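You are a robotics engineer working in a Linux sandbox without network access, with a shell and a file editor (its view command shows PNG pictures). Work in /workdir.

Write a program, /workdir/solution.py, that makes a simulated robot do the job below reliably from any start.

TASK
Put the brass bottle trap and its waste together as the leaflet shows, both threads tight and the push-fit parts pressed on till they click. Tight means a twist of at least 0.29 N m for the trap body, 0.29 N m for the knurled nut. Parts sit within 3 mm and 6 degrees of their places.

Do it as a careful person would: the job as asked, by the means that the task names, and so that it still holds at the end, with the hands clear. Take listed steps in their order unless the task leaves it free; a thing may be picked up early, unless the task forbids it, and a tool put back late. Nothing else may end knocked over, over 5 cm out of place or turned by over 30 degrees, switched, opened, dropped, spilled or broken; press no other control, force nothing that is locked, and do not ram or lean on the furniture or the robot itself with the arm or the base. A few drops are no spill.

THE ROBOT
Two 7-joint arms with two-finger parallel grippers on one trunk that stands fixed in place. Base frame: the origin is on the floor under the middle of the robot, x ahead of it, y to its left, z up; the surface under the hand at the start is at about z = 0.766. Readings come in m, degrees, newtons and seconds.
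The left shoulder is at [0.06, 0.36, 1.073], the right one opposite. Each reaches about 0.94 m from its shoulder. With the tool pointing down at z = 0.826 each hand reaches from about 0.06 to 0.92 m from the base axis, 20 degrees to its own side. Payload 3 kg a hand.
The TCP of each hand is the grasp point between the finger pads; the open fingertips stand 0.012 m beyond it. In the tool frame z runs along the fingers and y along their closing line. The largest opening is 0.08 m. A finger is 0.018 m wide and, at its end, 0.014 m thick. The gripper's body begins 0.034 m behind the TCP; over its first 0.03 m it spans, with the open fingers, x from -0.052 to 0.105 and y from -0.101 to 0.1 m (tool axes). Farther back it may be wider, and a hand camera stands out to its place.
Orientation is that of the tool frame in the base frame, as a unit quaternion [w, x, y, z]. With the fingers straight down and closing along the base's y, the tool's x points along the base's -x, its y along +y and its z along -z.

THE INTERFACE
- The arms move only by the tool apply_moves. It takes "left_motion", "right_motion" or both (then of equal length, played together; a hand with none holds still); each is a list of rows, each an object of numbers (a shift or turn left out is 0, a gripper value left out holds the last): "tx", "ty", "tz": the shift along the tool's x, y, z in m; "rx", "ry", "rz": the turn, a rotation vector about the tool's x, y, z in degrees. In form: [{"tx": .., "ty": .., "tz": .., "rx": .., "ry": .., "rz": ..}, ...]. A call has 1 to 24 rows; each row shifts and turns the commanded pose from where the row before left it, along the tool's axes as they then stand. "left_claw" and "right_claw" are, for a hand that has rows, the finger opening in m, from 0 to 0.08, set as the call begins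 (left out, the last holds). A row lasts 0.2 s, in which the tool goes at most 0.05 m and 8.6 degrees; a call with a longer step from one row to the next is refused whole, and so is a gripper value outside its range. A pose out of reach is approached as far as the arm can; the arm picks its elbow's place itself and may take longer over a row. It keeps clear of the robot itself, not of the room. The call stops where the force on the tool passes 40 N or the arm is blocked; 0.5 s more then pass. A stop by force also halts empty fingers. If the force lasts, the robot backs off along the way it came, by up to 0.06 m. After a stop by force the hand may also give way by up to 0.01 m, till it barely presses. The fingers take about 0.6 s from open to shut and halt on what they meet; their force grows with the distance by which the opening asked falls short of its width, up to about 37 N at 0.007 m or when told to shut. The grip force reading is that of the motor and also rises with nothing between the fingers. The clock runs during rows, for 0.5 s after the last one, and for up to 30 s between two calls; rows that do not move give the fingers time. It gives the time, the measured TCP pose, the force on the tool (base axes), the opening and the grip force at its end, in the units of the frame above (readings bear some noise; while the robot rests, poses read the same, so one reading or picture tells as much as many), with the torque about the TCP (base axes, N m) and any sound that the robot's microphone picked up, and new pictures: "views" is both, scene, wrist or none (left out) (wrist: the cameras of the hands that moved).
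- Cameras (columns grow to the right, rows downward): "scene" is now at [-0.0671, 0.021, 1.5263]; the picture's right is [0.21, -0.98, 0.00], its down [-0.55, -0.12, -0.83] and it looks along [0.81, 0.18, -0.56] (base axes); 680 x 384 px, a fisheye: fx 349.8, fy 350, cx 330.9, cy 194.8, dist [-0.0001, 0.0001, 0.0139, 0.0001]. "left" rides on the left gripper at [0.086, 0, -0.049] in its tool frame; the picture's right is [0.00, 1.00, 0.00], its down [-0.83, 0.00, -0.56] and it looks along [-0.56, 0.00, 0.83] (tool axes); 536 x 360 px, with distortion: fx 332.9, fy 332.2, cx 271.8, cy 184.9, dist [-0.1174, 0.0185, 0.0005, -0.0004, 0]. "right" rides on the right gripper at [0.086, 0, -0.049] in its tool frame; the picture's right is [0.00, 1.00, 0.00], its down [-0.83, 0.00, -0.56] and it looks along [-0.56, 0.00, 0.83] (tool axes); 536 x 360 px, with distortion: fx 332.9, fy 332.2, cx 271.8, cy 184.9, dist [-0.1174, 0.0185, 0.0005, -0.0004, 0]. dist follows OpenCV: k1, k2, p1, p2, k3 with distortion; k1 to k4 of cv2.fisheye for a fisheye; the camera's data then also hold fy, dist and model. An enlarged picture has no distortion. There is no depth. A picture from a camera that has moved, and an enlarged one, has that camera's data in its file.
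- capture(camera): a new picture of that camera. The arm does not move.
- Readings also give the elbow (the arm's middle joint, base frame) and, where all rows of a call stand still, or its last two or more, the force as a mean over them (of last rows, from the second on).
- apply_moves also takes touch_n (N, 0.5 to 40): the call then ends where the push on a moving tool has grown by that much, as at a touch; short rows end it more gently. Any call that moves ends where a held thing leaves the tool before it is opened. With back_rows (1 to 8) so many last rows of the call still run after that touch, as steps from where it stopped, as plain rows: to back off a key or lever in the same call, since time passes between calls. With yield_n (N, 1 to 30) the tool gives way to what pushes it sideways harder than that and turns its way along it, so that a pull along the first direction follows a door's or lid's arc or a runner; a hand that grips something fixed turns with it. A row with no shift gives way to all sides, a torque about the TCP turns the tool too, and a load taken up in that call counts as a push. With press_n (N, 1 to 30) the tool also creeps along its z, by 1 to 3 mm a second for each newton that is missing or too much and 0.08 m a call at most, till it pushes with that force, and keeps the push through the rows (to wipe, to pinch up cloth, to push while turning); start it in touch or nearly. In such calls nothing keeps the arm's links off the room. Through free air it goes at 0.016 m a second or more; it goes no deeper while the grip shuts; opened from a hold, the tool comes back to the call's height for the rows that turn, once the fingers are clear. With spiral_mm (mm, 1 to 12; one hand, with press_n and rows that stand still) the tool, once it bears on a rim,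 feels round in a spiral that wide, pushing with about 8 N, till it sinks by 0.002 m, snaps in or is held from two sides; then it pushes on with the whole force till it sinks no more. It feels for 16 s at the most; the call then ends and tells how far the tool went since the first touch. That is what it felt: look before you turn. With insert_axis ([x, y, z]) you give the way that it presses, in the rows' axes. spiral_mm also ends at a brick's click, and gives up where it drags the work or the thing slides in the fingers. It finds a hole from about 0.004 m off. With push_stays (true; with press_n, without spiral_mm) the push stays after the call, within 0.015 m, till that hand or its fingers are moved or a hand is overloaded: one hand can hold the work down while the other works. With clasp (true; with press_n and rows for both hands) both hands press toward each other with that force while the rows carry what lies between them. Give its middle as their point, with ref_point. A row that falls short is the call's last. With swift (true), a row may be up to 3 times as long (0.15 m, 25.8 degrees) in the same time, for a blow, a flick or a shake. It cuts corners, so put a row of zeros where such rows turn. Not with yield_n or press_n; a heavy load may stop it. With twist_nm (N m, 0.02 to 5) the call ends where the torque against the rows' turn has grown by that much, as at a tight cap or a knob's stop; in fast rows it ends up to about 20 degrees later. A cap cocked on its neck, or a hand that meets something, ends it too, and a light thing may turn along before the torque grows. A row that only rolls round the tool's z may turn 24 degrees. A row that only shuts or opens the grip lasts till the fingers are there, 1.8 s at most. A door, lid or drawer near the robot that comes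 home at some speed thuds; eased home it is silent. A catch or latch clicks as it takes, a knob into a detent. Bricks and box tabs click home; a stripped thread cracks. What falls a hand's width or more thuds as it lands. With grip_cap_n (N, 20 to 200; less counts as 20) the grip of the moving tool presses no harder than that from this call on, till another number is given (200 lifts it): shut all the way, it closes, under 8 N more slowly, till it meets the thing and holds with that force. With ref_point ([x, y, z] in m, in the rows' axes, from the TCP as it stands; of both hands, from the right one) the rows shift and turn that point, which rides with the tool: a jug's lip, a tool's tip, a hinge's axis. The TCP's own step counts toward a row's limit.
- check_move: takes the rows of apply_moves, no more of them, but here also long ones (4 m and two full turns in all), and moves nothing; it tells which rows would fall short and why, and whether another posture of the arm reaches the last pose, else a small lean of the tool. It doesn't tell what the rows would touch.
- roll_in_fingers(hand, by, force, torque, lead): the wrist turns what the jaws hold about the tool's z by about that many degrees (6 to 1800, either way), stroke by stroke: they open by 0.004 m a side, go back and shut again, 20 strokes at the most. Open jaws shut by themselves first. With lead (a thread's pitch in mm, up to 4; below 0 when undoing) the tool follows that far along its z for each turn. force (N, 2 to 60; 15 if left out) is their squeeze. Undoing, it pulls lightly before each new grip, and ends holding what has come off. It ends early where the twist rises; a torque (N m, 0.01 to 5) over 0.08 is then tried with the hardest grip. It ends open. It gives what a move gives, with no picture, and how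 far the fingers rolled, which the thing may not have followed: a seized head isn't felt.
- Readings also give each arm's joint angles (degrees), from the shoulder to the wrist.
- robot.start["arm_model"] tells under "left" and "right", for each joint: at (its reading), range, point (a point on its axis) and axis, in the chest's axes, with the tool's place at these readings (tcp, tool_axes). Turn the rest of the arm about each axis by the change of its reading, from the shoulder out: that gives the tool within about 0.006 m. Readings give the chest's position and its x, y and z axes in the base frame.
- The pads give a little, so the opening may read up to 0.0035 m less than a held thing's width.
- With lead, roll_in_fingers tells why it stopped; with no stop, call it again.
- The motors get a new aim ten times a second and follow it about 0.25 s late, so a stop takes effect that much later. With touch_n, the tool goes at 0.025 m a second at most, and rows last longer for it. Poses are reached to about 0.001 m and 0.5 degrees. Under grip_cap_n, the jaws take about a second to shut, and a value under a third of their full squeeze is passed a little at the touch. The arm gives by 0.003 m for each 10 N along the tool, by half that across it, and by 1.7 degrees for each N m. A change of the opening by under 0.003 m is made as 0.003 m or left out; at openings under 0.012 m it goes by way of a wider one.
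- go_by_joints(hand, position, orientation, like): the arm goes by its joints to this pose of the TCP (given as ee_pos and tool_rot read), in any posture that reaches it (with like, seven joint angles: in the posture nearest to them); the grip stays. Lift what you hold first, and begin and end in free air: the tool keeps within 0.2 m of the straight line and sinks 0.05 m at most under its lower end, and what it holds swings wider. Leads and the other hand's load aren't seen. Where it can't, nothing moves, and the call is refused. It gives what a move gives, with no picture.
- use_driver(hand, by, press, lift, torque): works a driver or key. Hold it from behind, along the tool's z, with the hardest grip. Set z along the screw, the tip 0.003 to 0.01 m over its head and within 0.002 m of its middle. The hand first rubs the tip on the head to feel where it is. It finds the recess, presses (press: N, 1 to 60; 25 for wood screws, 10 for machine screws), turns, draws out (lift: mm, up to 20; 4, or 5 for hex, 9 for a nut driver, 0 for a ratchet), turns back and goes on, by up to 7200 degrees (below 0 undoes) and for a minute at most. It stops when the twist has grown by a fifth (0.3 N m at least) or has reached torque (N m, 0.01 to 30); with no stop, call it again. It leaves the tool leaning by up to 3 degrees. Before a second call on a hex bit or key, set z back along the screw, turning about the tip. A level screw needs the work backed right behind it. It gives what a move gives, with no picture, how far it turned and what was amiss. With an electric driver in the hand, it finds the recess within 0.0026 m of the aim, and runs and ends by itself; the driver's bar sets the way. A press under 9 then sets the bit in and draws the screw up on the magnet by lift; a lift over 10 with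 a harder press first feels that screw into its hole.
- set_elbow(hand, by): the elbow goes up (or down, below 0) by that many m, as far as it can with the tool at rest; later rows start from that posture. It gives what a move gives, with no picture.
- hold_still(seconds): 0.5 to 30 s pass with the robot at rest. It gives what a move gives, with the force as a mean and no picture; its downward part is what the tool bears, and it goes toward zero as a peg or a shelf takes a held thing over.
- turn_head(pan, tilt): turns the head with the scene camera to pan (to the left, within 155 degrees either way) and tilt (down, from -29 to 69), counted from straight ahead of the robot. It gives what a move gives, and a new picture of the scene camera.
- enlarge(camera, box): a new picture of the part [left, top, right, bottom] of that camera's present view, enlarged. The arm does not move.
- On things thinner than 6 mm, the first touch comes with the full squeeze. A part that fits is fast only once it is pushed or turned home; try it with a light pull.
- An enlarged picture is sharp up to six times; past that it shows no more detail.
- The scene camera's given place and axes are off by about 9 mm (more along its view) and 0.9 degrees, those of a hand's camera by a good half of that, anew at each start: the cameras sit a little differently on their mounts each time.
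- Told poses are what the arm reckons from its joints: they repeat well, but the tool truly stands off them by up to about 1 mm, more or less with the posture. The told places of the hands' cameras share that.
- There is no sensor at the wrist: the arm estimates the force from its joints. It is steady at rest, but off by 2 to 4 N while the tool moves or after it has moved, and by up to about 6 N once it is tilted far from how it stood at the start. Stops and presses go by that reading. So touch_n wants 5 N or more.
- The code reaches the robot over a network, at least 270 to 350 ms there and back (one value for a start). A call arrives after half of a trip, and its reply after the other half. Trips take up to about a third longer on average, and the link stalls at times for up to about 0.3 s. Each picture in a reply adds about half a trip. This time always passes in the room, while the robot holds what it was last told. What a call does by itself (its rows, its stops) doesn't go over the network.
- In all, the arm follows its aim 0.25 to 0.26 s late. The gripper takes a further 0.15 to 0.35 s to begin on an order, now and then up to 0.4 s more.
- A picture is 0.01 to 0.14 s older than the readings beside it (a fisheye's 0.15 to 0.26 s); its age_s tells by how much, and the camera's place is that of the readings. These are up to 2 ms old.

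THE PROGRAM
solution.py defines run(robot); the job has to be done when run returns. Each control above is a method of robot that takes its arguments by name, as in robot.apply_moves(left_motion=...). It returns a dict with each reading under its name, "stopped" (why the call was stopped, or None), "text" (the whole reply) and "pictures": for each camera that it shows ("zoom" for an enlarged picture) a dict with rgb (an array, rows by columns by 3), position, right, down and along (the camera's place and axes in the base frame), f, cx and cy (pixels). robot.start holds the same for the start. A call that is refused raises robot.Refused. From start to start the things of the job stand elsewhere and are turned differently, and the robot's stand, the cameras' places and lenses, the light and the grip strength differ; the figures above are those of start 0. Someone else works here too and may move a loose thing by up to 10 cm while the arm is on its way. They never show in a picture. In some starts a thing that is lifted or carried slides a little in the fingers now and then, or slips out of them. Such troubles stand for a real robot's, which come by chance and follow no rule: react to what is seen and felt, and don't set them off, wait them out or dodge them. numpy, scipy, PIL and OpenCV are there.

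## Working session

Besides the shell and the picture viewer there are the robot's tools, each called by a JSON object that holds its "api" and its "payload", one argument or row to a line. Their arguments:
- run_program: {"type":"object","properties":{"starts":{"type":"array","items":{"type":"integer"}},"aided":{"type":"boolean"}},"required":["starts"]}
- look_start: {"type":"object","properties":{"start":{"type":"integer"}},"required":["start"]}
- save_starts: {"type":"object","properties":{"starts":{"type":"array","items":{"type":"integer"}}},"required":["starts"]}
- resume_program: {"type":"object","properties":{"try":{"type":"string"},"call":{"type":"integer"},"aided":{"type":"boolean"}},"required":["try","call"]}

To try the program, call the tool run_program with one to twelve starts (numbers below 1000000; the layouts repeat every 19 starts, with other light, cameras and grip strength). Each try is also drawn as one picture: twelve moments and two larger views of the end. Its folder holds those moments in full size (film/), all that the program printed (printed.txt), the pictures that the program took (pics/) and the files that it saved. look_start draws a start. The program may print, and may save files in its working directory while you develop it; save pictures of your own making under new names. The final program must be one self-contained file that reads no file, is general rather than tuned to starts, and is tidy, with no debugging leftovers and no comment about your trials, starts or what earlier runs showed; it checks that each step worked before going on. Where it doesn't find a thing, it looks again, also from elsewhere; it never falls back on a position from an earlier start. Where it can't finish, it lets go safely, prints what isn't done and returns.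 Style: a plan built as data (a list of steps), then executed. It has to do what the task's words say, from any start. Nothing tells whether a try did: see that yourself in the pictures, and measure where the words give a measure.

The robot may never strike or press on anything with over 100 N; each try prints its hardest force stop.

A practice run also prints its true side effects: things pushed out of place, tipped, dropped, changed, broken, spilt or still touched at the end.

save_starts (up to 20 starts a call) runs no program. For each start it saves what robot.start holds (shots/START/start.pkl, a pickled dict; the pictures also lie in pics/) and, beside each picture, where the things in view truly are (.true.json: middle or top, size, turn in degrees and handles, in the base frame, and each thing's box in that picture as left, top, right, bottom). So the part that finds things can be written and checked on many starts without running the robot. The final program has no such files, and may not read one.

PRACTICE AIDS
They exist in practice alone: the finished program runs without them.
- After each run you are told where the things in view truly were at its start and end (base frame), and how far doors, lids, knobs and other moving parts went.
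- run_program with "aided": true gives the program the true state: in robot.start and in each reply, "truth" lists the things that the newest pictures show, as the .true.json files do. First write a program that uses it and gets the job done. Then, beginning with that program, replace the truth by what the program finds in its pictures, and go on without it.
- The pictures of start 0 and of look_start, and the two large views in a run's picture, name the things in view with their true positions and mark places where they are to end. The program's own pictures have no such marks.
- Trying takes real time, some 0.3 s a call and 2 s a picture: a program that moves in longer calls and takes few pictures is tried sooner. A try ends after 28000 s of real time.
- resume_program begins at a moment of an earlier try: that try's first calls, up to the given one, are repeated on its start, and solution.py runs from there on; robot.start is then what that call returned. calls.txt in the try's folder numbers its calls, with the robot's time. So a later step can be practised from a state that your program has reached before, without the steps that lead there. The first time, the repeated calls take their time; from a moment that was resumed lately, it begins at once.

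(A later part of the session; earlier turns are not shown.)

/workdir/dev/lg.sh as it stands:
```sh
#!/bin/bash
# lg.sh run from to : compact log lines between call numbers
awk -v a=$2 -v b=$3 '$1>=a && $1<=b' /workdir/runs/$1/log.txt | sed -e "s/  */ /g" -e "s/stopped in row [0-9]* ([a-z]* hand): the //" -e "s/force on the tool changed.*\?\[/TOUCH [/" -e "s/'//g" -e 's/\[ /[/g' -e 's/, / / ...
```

```bash
cd /workdir; dev/lg.sh 017_start1 60 175 230
```

```text
 60 171 go_by l 0 [689.5 240.1 921.4] y-23.1 l0.3 F [0.1 -0.4 -1.1] M [-0.06 0.0 0.02] w46.0 q [34 28 -26 106 16 49 -22] 
 61 172 apply l 1 {_claw: 0.0548} [689.4 240.5 921.5] y-23.0 l0.2 F [-0.2 -0.6 -1.0] M [0.02 -0.11 -0.02] w54.9 q [34 28 -26 106 16 50 -22] 
 62 172 EXAMINE trap body 0.62 0.56 0.58 0.52 0.54 0.54 0.49 0.53 0.49 0.56 0.58 0.52 0.63 mid [682.59 240.1 807.9 ] lean 0.0 head -90.9 foot 774.9 TRUE [0.683 0.224 0.808] yaw -90.0 tilt 0 z [0.775 0.841]
 63 180 apply l 2 [682.4 239.8 867.4] y-21.1 l0.3 F [-0.8 -0.3 0.6] M [-0.04 -0.09 0.13] w54.9 q [33 32 -24 108 18 43 -22] 
 64 180 EXAMINE trap body 0.62 0.62 0.58 0.56 0.54 0.50 0.52 0.46 0.46 0.62 0.58 0.56 0.64 mid [682.55 240.31 807.9 ] lean 0.0 head -91.3 foot 774.9 TRUE [0.683 0.224 0.808] yaw -90.0 tilt 0 z [0.775 0.841]
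 65 187 apply l 1 [682.4 239.9 867.4] y-21.1 l0.2 F [-0.7 -0.1 0.3] M [-0.05 0.0 0.18] w54.9 q [33 32 -24 108 18 43 -22] 
 66 190 apply l 7 {touch_n: 7} [682.5 240.3 841.3] y-21.1 l0.2 F [-0.7 0.6 0.1] M [-0.29 0.05 0.08] w54.9 q [32 35 -22 108 20 41 -23] 
 67 191 apply l 1 {grip_cap_n: 200 _claw: 0.0} [682.2 239.8 841.4] y-21.2 l0.0 F [-1.1 0.1 -0.2] M [-0.16 0.03 0.07] w40.3 q [32 35 -22 108 20 41 -23] 
 68 193 apply l 3 [682.1 240.2 871.3] y-21.2 l0.1 F [-2.2 -1.2 -4.5] M [0.07 -0.26 -0.08] w40.3 q [33 32 -23 108 18 44 -22] 
 69 195 apply l 2 [682.7 240.6 931. ] y-21.2 l0.2 F [-1.2 -0.5 -5.8] M [-0.07 -0.12 0.12] w40.3 q [34 26 -25 107 14 50 -19] 
 70 197 go_by l 0 [581. 75.5 959.7] y-9.5 l0.1 F [-0.6 -0.6 -4.4] M [0.03 0.07 0.08] w40.3 q [20 15 9 116 -3 49 21] 
 71 197 LOCATE bottle 0.59 kit [582.94 75.16 774.9 ] moved [1.11 -0.75] fine [0.03 0.07] TRUE [0.583 0.075 0.816] yaw -90.0 tilt 0 z [0.775 0.858]
 71 197 LINEUP trap body 0.63 0.46 0.61 in-hand change [0.13 1.11 -0. ] foot [-0.17 0.79 0. ] [-0.56 0.52 0. ] mid [581.13 76.68 926.2 ] lean 0.7 head -79.5 foot 893.2 TRUE [0.585 0.06 0.926] yaw -78.0 tilt 0 z [0.893 0.959]
 72 201 apply l 3 [582.5 74.1 926.6] y-9.4 l0.9 F [0.5 -1.0 -3.6] M [-0.01 0.04 0.08] w40.3 q [21 18 8 117 -5 45 23] 
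 73 203 apply l 7 {touch_n: 8} [582.2 74.7 918.5] y-9.3 l0.6 F [-1.6 2.2 -2.7] M [-0.02 0.08 0.07] w40.3 q [21 19 8 117 -5 44 23] force on the tool changed by as much 
 74 204 apply l 2 {touch_n: 8} [582.3 74.7 918.5] y-9.3 l0.6 F [-3.5 3.5 3.1] M [-0.04 0.13 0.07] w40.3 q [21 19 8 117 -5 44 23] 
 75 206 apply l 1 {_claw: 0.0498} [582.3 74.7 918.6] y-9.3 l0.6 F [-0.2 -0.5 0.1] M [0.02 0.1 0.11] w50.2 q [21 19 8 117 -5 44 23] 
 76 208 apply l 3 [582. 73.3 974.7] y-9.3 l0.6 F [-0.5 -0.9 -2.3] M [0.07 -0.07 0.05] w50.2 q [20 14 9 115 -4 51 22] 
 77 208 LOCATE bottle 0.57 kit [583.23 74.97 774.9 ] moved [0.29 -0.19] fine [0.35 -0.34] TRUE [0.583 0.075 0.816] yaw -90.0 tilt 0 z [0.775 0.858]
 77 208 INSPECT trap body 0.63 0.64 0.64 0.63 mid [583.35 75.14 883.41] lean 0.0 head -78.9 foot 850.4 height 75.5 TRUE [0.586 0.06 0.885] yaw -78.0 tilt 0 z [0.852 0.918]
 77 208 ===== 5 screw the trap body tight cpu 212
 78 219 go_by l 0 [583.2 75.2 968.4] y20.7 l0.0 F [-1.2 0.4 -1.6] M [-0.03 -0.14 0.02] w50.2 q [23 15 6 115 -2 50 50] 
 79 220 apply l 1 {_claw: 0.0508} [583.2 74.8 968.5] y20.6 l0.0 F [-0.9 0.4 -1.6] M [0.0 0.09 0.01] w50.2 q [23 15 6 115 -2 50 50] 
 80 220 LOCATE trap body 0.60 kit [582.26 75.39 774.9 ] moved [-0.97 0.42] fine [-0.09 -0.02] TRUE [0.586 0.06 0.885] yaw -78.0 tilt 0 z [0.852 0.918]
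 81 224 apply l 11 {touch_n: 8} [581.5 75.3 919.1] y20.6 l0.0 F [0.2 -0.4 -0.7] M [0.06 0.02 0.05] w50.2 q [23 19 5 117 -2 44 51] 
 82 226 apply l 1 {grip_cap_n: 200 _claw: 0.0} [582. 74.2 919. ] y20.5 l0.1 F [1.6 -2.9 -1.3] M [0.09 0.15 0.13] w40.9 q [24 19 5 117 -3 44 51] 
 83 230 apply l 15 {twist_nm: 0.5} [583.8 75.3 918. ] y-159.6 l0.2 F [3.6 -3.4 0.2] M [-0.06 -0.24 0.04] w40.7 q [-2 22 32 116 -17 45 -120] 
 84 232 apply l 1 {_claw: 0.0508} [583.8 75.2 918. ] y-159.9 l0.2 F [-2.8 -0.3 0.0] M [-0.1 -0.24 0.08] w50.7 q [-2 23 32 116 -17 45 -120] 
 85 234 apply l 9 [582.2 75.9 917.7] y21.1 l0.2 F [-0.4 0.6 -1.0] M [-0.16 -0.15 -0.04] w50.7 q [24 19 5 117 -2 44 51] 
 86 236 apply l 1 {grip_cap_n: 200 _claw: 0.0} [582.6 74.9 917.7] y20.6 l0.1 F [3.7 -2.1 -0.8] M [-0.11 0.14 0.07] w40.9 q [24 19 5 117 -2 44 51] 
 87 240 apply l 15 {twist_nm: 0.5} [582.9 75. 916.6] y-159.4 l0.1 F [2.2 -3.6 0.3] M [0.01 0.05 -0.06] w40.9 q [-2 23 32 116 -17 45 -120] 
 88 242 apply l 1 {_claw: 0.0508} [582.9 75. 916.6] y-159.4 l0.1 F [-1.5 -0.5 -0.7] M [-0.04 0.0 -0.01] w50.7 q [-2 23 32 116 -17 45 -120] 
 89 244 apply l 9 [581.6 75.7 916.3] y21.1 l0.1 F [-0.7 -0.8 -2.0] M [-0.07 0.1 0.1] w50.7 q [24 19 5 117 -2 44 51] 
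 90 246 apply l 1 {grip_cap_n: 200 _claw: 0.0} [582. 74.6 916.3] y20.6 l0.2 F [0.0 -3.2 -1.8] M [-0.03 -0.05 -0.02] w40.9 q [24 19 5 117 -3 44 51] 
 91 250 apply l 15 {twist_nm: 0.5} [583.3 75.3 915.3] y-159.6 l0.2 F [2.7 -1.4 1.1] M [0.1 0.01 -0.06] w40.9 q [-2 23 32 116 -17 45 -120] 
 92 252 apply l 1 {_claw: 0.0508} [582.2 75.3 914.1] y-159.4 l0.2 F [-0.1 -0.7 -1.1] M [0.0 0.18 0.16] w50.7 q [-2 23 32 117 -17 45 -120] 
 93 254 apply l 9 [582. 75.6 915.3] y21.3 l0.2 F [-2.2 0.4 -1.6] M [-0.08 -0.19 -0.05] w50.7 q [24 19 5 117 -2 44 52] 
 94 256 apply l 1 {grip_cap_n: 200 _claw: 0.0} [582.1 74.9 914.8] y20.7 l0.2 F [-1.3 -1.8 -1.8] M [-0.08 -0.1 0.12] w40.9 q [24 20 5 117 -2 44 51] 
 95 260 apply l 15 {twist_nm: 0.5} [582.9 75.2 913.8] y-159.6 l0.1 F [2.5 -3.4 1.9] M [0.07 0.07 0.08] w40.9 q [-2 23 32 117 -17 45 -120] 
 96 262 apply l 1 {_claw: 0.0508} [582.9 75.2 913.7] y-159.9 l0.2 F [-1.6 -0.5 0.2] M [-0.01 0.0 0.04] w50.7 q [-2 23 32 117 -17 45 -120] 
 97 265 apply l 9 [582. 75.5 912.7] y21.1 l0.3 F [0.0 -1.6 -0.8] M [0.15 0.0 0.03] w50.7 q [24 20 5 117 -2 43 51] 
 98 266 apply l 1 {grip_cap_n: 200 _claw: 0.0} [582. 75.1 913.1] y20.6 l0.2 F [0.9 -4.3 -0.8] M [0.03 0.16 0.0] w40.9 q [24 20 5 117 -2 43 51] 
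 99 270 apply l 15 {twist_nm: 0.5} [582.7 75.2 912.2] y-159.5 l0.1 F [1.7 -0.3 1.6] M [-0.02 0.01 0.16] w40.9 q [-2 23 32 116 -17 45 -119] 
 100 272 apply l 1 {_claw: 0.0508} [581.5 75.2 911.2] y-159.3 l0.1 F [-1.1 -0.2 -0.5] M [-0.01 0.0 0.01] w50.7 q [-2 23 32 117 -17 45 -119] 
 101 274 apply l 9 [582.1 76.4 911.5] y21.1 l0.3 F [0.1 -0.7 -2.0] M [0.05 0.15 0.04] w50.7 q [24 20 4 118 -2 43 51] 
 102 276 apply l 1 {grip_cap_n: 200 _claw: 0.0} [581.7 75.1 911.5] y20.8 l0.2 F [0.2 -3.0 -1.8] M [0.09 0.08 0.13] w40.5 q [24 20 5 117 -2 43 51] 
 103 280 apply l 13 {twist_nm: 0.5} [582.7 75.5 910.6] y-133.9 l0.1 F [2.0 -0.9 -0.2] M [-0.02 -0.05 0.0] w40.5 q [2 22 28 117 -15 44 -95] 
 104 281 apply l 1 {_claw: 0.0508} [581.5 75.7 910.4] y-133.5 l0.0 F [-1.6 -0.4 0.4] M [0.08 -0.07 0.01] w50.3 q [2 22 28 117 -15 44 -95] 
 105 282 apply l 1 {grip_cap_n: 200 _claw: 0.0} [582.1 74.9 910.7] y-133.3 l0.1 F [0.7 -3.5 -2.1] M [0.12 -0.1 0.06] w40.3 q [2 22 28 117 -15 44 -95] 
 106 286 apply l 11 {twist_nm: 0.45} [582. 75.1 910.5] y-159.3 l0.1 F [0.5 -2.2 -0.7] M [0.05 0.02 -0.03] w40.3 q [-2 23 32 117 -17 45 -119] 
 107 287 apply l 3 [582. 75.1 910.5] y-159.3 l0.1 F [0.2 -2.4 -0.3] M [0.07 -0.02 -0.02] w40.3 q [-2 23 32 117 -18 45 -119] 
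 108 288 apply l 1 {_claw: 0.0508} [581.7 74.8 910.7] y-159.3 l0.0 F [-0.3 0.3 -0.7] M [-0.15 0.05 0.09] w46.4 q [-2 23 32 117 -18 44 -119] force on the tool passed its limit a 
 108 288 let_go_and_weigh TROUBLE the left hand was stopped: force on the tool passed its limit at 40 N (the readings are from after the stop); the commanded pose is now the measured one
 109 295 apply l 1 [581.8 75.5 940. ] y-159.3 l0.0 F [-1.0 0.1 -1.5] M [-0.16 -0.04 0.05] w46.4 q [-4 20 34 116 -15 48 -121] 
 110 300 go_by l 0 [582. 75.2 961.9] y20.7 l0.2 F [-0.2 -0.8 -0.8] M [0.18 0.05 0.11] w46.4 q [22 15 7 116 -3 50 51] 
 111 300 LOCATE trap body 0.59 kit [581.32 76.52 774.9 ] moved [-0.95 1.13] fine [-0.04 0.24] TRUE [0.588 0.061 0.879] yaw -67.0 tilt 0 z [0.846 0.912]
 112 305 apply l 11 {touch_n: 8} [582.2 76.3 912.8] y20.7 l0.3 F [-1.3 0.4 -0.5] M [-0.09 -0.04 0.15] w46.4 q [22 20 7 117 -4 44 52] 
 113 306 apply l 1 {grip_cap_n: 200 _claw: 0.0} [582. 75.3 913. ] y20.7 l0.3 F [-0.2 -2.5 -0.9] M [-0.04 -0.07 0.06] w40.3 q [22 20 7 117 -4 44 52] 
 114 309 apply l 24 {twist_nm: 0.45} [582. 75.3 912.9] y5.4 l0.3 F [-0.7 0.4 -0.7] M [-0.08 -0.09 0.17] w40.3 q [20 20 9 117 -5 43 37] torque grew by the amount asked; the 
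 115 311 apply l 3 [581.9 75.3 912.9] y5.5 l0.3 F [-1.1 0.6 -0.6] M [-0.15 -0.06 0.0] w40.1 q [20 20 9 117 -5 43 37] 
 116 312 apply l 1 {_claw: 0.0508} [581.9 75.3 912.9] y5.5 l0.3 F [-1.0 0.4 -0.8] M [-0.12 -0.11 0.1] w51.1 q [20 20 9 117 -5 43 37] 
 117 313 apply l 3 [581.9 75.3 912.9] y5.5 l0.3 F [-0.8 0.5 -0.9] M [-0.15 -0.08 0.1] w51.1 q [20 20 9 117 -5 43 37] 
 117 313 TWIST -0.10 turned 1095.9
 118 315 apply l 1 {grip_cap_n: 200 _claw: 0.0} [581.9 75.3 912.9] y5.5 l0.3 F [-0.8 0.6 -0.8] M [-0.16 -0.07 0.14] w40.1 q [20 20 9 117 -5 43 37] 
 119 316 apply l 24 {twist_nm: 0.45} [581.8 75.3 912.9] y4.7 l0.3 F [-0.8 0.4 -0.8] M [-0.24 0.06 -0.04] w40.1 q [20 20 9 117 -5 43 36] torque grew by the amount asked; the 
 120 318 apply l 3 [581.8 75.3 912.9] y4.7 l0.3 F [-0.8 0.7 -0.8] M [-0.23 0.12 -0.03] w40.1 q [20 20 9 117 -5 43 36] 
 121 319 apply l 1 {_claw: 0.0508} [581.8 75.3 912.9] y4.7 l0.3 F [-0.5 0.5 -0.8] M [-0.19 0.04 0.14] w51.1 q [20 20 9 117 -5 43 36] 
 122 320 apply l 3 [581.8 75.3 912.9] y4.7 l0.3 F [-0.5 0.2 -0.8] M [-0.16 0.04 0.14] w51.1 q [20 20 9 117 -5 43 36] 
 122 320 TWIST -0.17 turned 1096.6
 123 322 apply l 1 {grip_cap_n: 200 _claw: 0.0} [581.8 75.3 912.9] y4.7 l0.3 F [-0.4 0.5 -0.8] M [-0.22 0.07 0.21] w40.1 q [20 20 9 117 -5 43 37] 
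 124 324 apply l 24 {twist_nm: 0.45} [582. 75.4 912.9] y-0.9 l0.2 F [-0.5 -0.8 -0.2] M [-0.04 -0.02 -0.12] w40.7 q [19 20 10 117 -5 44 31] torque grew by the amount asked; the 
 125 326 apply l 3 [582. 75.5 912.9] y-0.8 l0.1 F [-0.7 0.0 -0.5] M [-0.07 -0.04 0.02] w40.7 q [19 20 10 117 -5 44 31] 
 126 327 apply l 1 {_claw: 0.0508} [582. 75.5 912.9] y-0.8 l0.2 F [-0.7 0.3 -0.6] M [-0.13 -0.02 0.02] w50.5 q [19 20 10 117 -5 44 31] 
 127 329 apply l 3 [582. 75.5 912.9] y-0.8 l0.1 F [-0.7 0.4 -0.6] M [-0.15 -0.02 0.01] w50.5 q [19 20 10 117 -5 44 31] 
 127 329 TWIST 0.01 turned 1102.2
 128 330 apply l 1 {grip_cap_n: 200 _claw: 0.0} [582. 75.5 912.9] y-0.8 l0.2 F [-0.7 0.2 -0.8] M [-0.13 -0.01 -0.04] w40.7 q [19 20 10 117 -5 44 31] 
 129 332 apply l 24 {twist_nm: 0.45} [581.7 75.4 913. ] y-1.8 l0.1 F [-1.7 -0.2 0.4] M [-0.17 0.01 -0.25] w40.7 q [19 20 10 117 -5 44 30] torque grew by the amount asked; the 
 130 333 apply l 3 [581.7 75.4 913. ] y-1.8 l0.1 F [-1.6 -1.1 0.0] M [-0.13 0.02 -0.27] w40.7 q [19 20 10 117 -5 44 30] 
 131 334 apply l 1 {_claw: 0.0508} [581.7 75.5 913. ] y-1.1 l0.1 F [-0.5 -0.1 -0.4] M [-0.05 0.02 -0.04] w50.5 q [19 20 10 117 -5 44 31] 
 132 336 apply l 3 [581.7 75.5 913. ] y-1.1 l0.2 F [-0.6 0.0 -0.4] M [-0.05 0.0 -0.06] w50.5 q [19 20 10 117 -5 44 31] 
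 132 336 TWIST -0.21 turned 1103.1
 133 338 apply l 1 {grip_cap_n: 200 _claw: 0.0} [581.7 75.4 913. ] y-1.1 l0.1 F [-0.6 -0.2 -0.5] M [-0.07 0.01 -0.02] w40.7 q [19 20 10 117 -5 44 31] 
 134 339 apply l 24 {twist_nm: 0.45} [581.6 75.5 913. ] y-2.7 l0.1 F [-0.7 0.2 -1.1] M [-0.09 0.1 -0.24] w40.7 q [19 20 10 117 -5 43 29] torque grew by the amount asked; the 
 135 340 apply l 3 [581.6 75.5 913. ] y-2.7 l0.1 F [-1.0 -0.2 -1.2] M [0.0 0.05 -0.05] w40.7 q [19 20 10 117 -5 44 29] 
 136 342 apply l 1 {_claw: 0.0508} [581.7 75.5 913. ] y-2.2 l0.1 F [-0.3 0.3 -1.2] M [-0.07 0.05 0.04] w50.7 q [19 20 10 117 -5 43 30] 
 137 343 apply l 3 [581.7 75.5 913. ] y-2.2 l0.1 F [-0.1 0.1 -1.1] M [-0.05 0.08 0.05] w50.7 q [19 20 10 117 -5 43 30] 
 137 343 TWIST -0.10 turned 1104.1
 138 345 apply l 1 {grip_cap_n: 200 _claw: 0.0} [581.7 75.5 913. ] y-2.2 l0.1 F [-0.3 -0.1 -1.0] M [-0.22 0.12 -0.1] w40.7 q [19 20 10 117 -5 43 30] 
 139 354 apply l 24 {twist_nm: 0.45} [581.8 76.3 912.8] y-62.0 l0.0 F [-1.2 -1.3 -1.0] M [0.0 -0.23 0.2] w40.5 q [10 20 19 117 -9 44 -27] 
 140 355 apply l 24 {twist_nm: 0.45} [582.1 76. 912.7] y-68.0 l0.2 F [-0.6 -0.4 -0.7] M [0.01 -0.02 -0.13] w40.5 q [9 21 20 117 -10 44 -33] torque grew by the amount asked; the 
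 141 357 apply l 3 [582.1 76. 912.7] y-68.0 l0.2 F [-1.1 -1.4 -1.1] M [0.0 0.01 -0.12] w40.5 q [9 21 20 117 -10 44 -33] 
 142 358 apply l 1 {_claw: 0.0508} [582.1 76. 912.7] y-68.0 l0.2 F [-1.1 -0.9 -1.1] M [0.02 -0.07 0.0] w50.5 q [9 21 20 117 -10 44 -33] 
 143 360 apply l 3 [582.1 76. 912.8] y-68.0 l0.2 F [-1.1 -0.8 -1.0] M [-0.01 -0.07 0.0] w50.5 q [9 21 20 117 -10 44 -33] 
 143 360 TWIST -0.12 turned 1169.3
 144 362 apply l 1 {grip_cap_n: 200 _claw: 0.0} [582.1 76. 912.8] y-68.0 l0.2 F [-1.0 -0.9 -1.0] M [-0.01 -0.04 0.03] w40.5 q [9 21 20 117 -10 44 -33] 
 145 363 apply l 24 {twist_nm: 0.45} [581.8 77.4 912.8] y-70.3 l0.1 F [-1.0 -1.9 -0.6] M [0.12 0.02 -0.12] w40.7 q [9 21 20 117 -10 44 -35] torque grew by the amount asked; the 
 146 364 apply l 3 [581.8 77.3 912.8] y-70.3 l0.1 F [-1.0 -1.3 -0.9] M [0.09 0.07 -0.08] w40.7 q [9 21 20 117 -10 44 -35] 
 147 366 apply l 1 {_claw: 0.0508} [581.8 77.3 912.9] y-70.3 l0.3 F [-0.6 -2.9 -0.9] M [0.11 0.0 0.0] w50.5 q [9 21 20 117 -10 44 -35] 
 148 367 apply l 3 [581.8 77.3 912.8] y-70.3 l0.1 F [-0.6 -2.8 -0.8] M [0.1 0.0 -0.01] w50.5 q [9 21 20 117 -10 44 -35] 
 148 367 TWIST -0.07 turned 1171.6
 149 369 apply l 1 {grip_cap_n: 200 _claw: 0.0} [581.8 77.3 912.8] y-70.3 l0.1 F [-0.7 -3.0 -0.8] M [0.12 -0.03 -0.03] w40.7 q [9 21 20 117 -10 44 -35] 
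 150 372 apply l 24 {twist_nm: 0.45} [582.3 76.8 913.1] y-87.4 l0.2 F [1.0 0.3 0.4] M [-0.03 0.25 0.05] w40.1 q [6 21 23 117 -11 44 -51] torque grew by the amount asked; the 
 151 373 apply l 3 [582.3 76.8 913.1] y-87.4 l0.2 F [0.3 -0.3 -0.2] M [-0.09 0.24 -0.03] w40.1 q [6 21 23 117 -11 44 -51] 
 152 375 apply l 1 {_claw: 0.0508} [582.3 76.8 913.1] y-86.9 l0.2 F [0.2 -0.3 -0.1] M [-0.14 0.13 0.05] w51.1 q [7 21 23 117 -11 44 -51] 
 153 376 apply l 3 [582.3 76.8 913.1] y-86.9 l0.2 F [0.4 -0.2 0.0] M [-0.14 0.16 0.04] w51.1 q [7 21 23 117 -11 44 -51] 
 153 376 TWIST -0.07 turned 1188.7
 154 378 apply l 1 {grip_cap_n: 200 _claw: 0.0} [582.3 76.8 913.1] y-86.9 l0.2 F [0.3 -0.1 0.0] M [-0.14 0.16 0.08] w40.1 q [7 21 23 117 -11 44 -51] 
 155 379 apply l 24 {twist_nm: 0.45} [582.2 76.7 913.1] y-87.4 l0.0 F [0.2 -0.6 -0.7] M [-0.11 0.06 0.02] w40.3 q [7 21 23 117 -12 44 -51] torque grew by the amount asked; the 
 156 380 apply l 3 [582.2 76.7 913.1] y-87.2 l0.0 F [-0.4 -1.2 -0.9] M [-0.07 0.06 0.02] w40.1 q [7 21 23 117 -12 44 -51] 
 157 382 apply l 1 {_claw: 0.0508} [582.3 76.8 913.1] y-87.2 l0.0 F [-0.2 -0.2 -1.0] M [-0.09 0.01 0.06] w51.1 q [7 21 23 117 -12 44 -51] 
 158 383 apply l 3 [582.3 76.7 913.1] y-87.2 l0.0 F [-0.1 0.1 -0.8] M [-0.11 0.01 0.07] w51.1 q [7 21 23 117 -12 44 -51] 
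 158 383 TWIST -0.05 turned 1188.7
 159 385 apply l 1 {grip_cap_n: 200 _claw: 0.0} [582.2 76.8 913.1] y-87.2 l0.0 F [0.0 0.1 -1.1] M [-0.1 0.01 0.03] w40.1 q [7 21 23 117 -12 44 -51] 
 160 386 apply l 24 {twist_nm: 0.45} [582.3 76.6 913.1] y-87.6 l0.0 F [-0.4 -1.3 -1.1] M [0.0 0.02 0.14] w40.3 q [6 21 23 117 -12 44 -51] torque grew by the amount asked; the 
 161 388 apply l 3 [582.3 76.6 913.1] y-87.6 l0.0 F [-0.6 -1.7 -1.0] M [-0.01 0.07 0.09] w40.1 q [6 21 23 117 -12 44 -51] 
 162 389 apply l 1 {_claw: 0.0508} [582.3 76.7 913.1] y-87.6 l0.0 F [-0.7 -0.7 -1.1] M [-0.03 0.06 0.16] w51.1 q [6 21 23 117 -12 44 -51] 
 163 391 apply l 3 [582.3 76.7 913.1] y-87.6 l0.0 F [-1.1 -0.5 -0.9] M [-0.05 0.04 0.16] w51.1 q [6 21 23 117 -12 44 -51] 
 163 391 TWIST -0.07 turned 1188.9
 164 392 apply l 1 {grip_cap_n: 200 _claw: 0.0} [582.3 76.6 913.1] y-87.6 l0.0 F [-0.9 -0.8 -1.0] M [-0.02 0.05 0.16] w40.1 q [6 21 23 117 -12 44 -51] 
 165 394 apply l 24 {twist_nm: 0.45} [582.3 76.7 913. ] y-88.9 l0.0 F [-0.1 -0.3 -1.2] M [-0.21 -0.15 -0.01] w40.3 q [6 21 23 117 -12 44 -53] torque grew by the amount asked; the 
 166 395 apply l 3 [582.3 76.7 913. ] y-88.9 l0.0 F [-0.9 -0.6 -1.2] M [-0.18 -0.15 -0.05] w40.3 q [6 21 23 117 -12 44 -53] 
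 167 396 apply l 1 {_claw: 0.0508} [582.3 76.7 913. ] y-88.9 l0.0 F [-0.8 0.0 -1.4] M [-0.16 -0.13 0.02] w51.3 q [6 21 23 117 -12 44 -53] 
 168 398 apply l 3 [582.3 76.7 913. ] y-88.9 l0.0 F [-1.1 0.0 -1.5] M [-0.17 -0.16 0.01] w51.3 q [6 21 23 117 -12 44 -53] 
 168 398 TWIST -0.06 turned 1190.2
 169 400 apply l 1 {grip_cap_n: 200 _claw: 0.0} [582.3 76.7 913. ] y-88.9 l0.0 F [-1.0 -0.2 -1.3] M [-0.16 -0.12 0.01] w40.3 q [6 21 23 117 -12 44 -53] 
 170 401 apply l 24 {twist_nm: 0.45} [582.2 77. 913. ] y-89.5 l0.0 F [-0.8 0.2 -1.5] M [-0.07 0.04 0.05] w40.5 q [6 21 23 117 -12 44 -53] torque grew by the amount asked; the 
 171 402 apply l 3 [582.2 77. 913. ] y-89.5 l0.0 F [-1.4 -0.4 -1.4] M [-0.04 0.03 0.07] w40.5 q [6 21 23 117 -12 44 -53] 
 172 403 apply l 1 {_claw: 0.0508} [582.3 77. 913. ] y-89.5 l0.0 F [-1.0 0.0 -1.3] M [-0.05 0.01 0.01] w50.3 q [6 21 23 117 -12 44 -53] 
 173 405 apply l 3 [582.2 77. 913. ] y-89.5 l0.0 F [-0.9 0.2 -1.3] M [-0.09 0.02 0.01] w50.3 q [6 21 23 117 -12 44 -53] 
 173 405 TWIST 0.06 turned 1190.8
 174 407 apply l 1 {grip_cap_n: 200 _claw: 0.0} [582.2 77. 913. ] y-89.5 l0.0 F [-1.1 -0.2 -1.3] M [-0.05 -0.01 0.01] w40.5 q [6 21 23 117 -12 44 -53] 
 175 408 apply l 24 {twist_nm: 0.45} [582.3 77.1 912.9] y-89.7 l0.1 F [-1.8 0.2 -1.4] M [-0.09 -0.16 0.09] w40.3 q [6 21 23 117 -12 44 -53] torque grew by the amount asked; the 
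```

```bash
cd /workdir; ls runs
```

```text
002_start1
003_start0
004_start0
006_start0
007_start0
008_start0
009_start0
010_start0
011_start0
012_start0
013_start0
014_start0
014_start1
014_start2
014_start3
015_start0
015_start3
015_start4
015_start6
015_start7
015_start8
016_start0
016_start1
016_start10
016_start12
016_start14
016_start2
016_start3
016_start5
016_start7
016_start9
017_start0
017_start1
017_start2
017_start9
```

```bash
cd /workdir; grep -n "def screw" -A48 dev/e5.py | head -120; ls runs/016_start0; 
```

```text
calls.txt
film
film.png
pics
printed.txt
shots.pkl
solution.py
```

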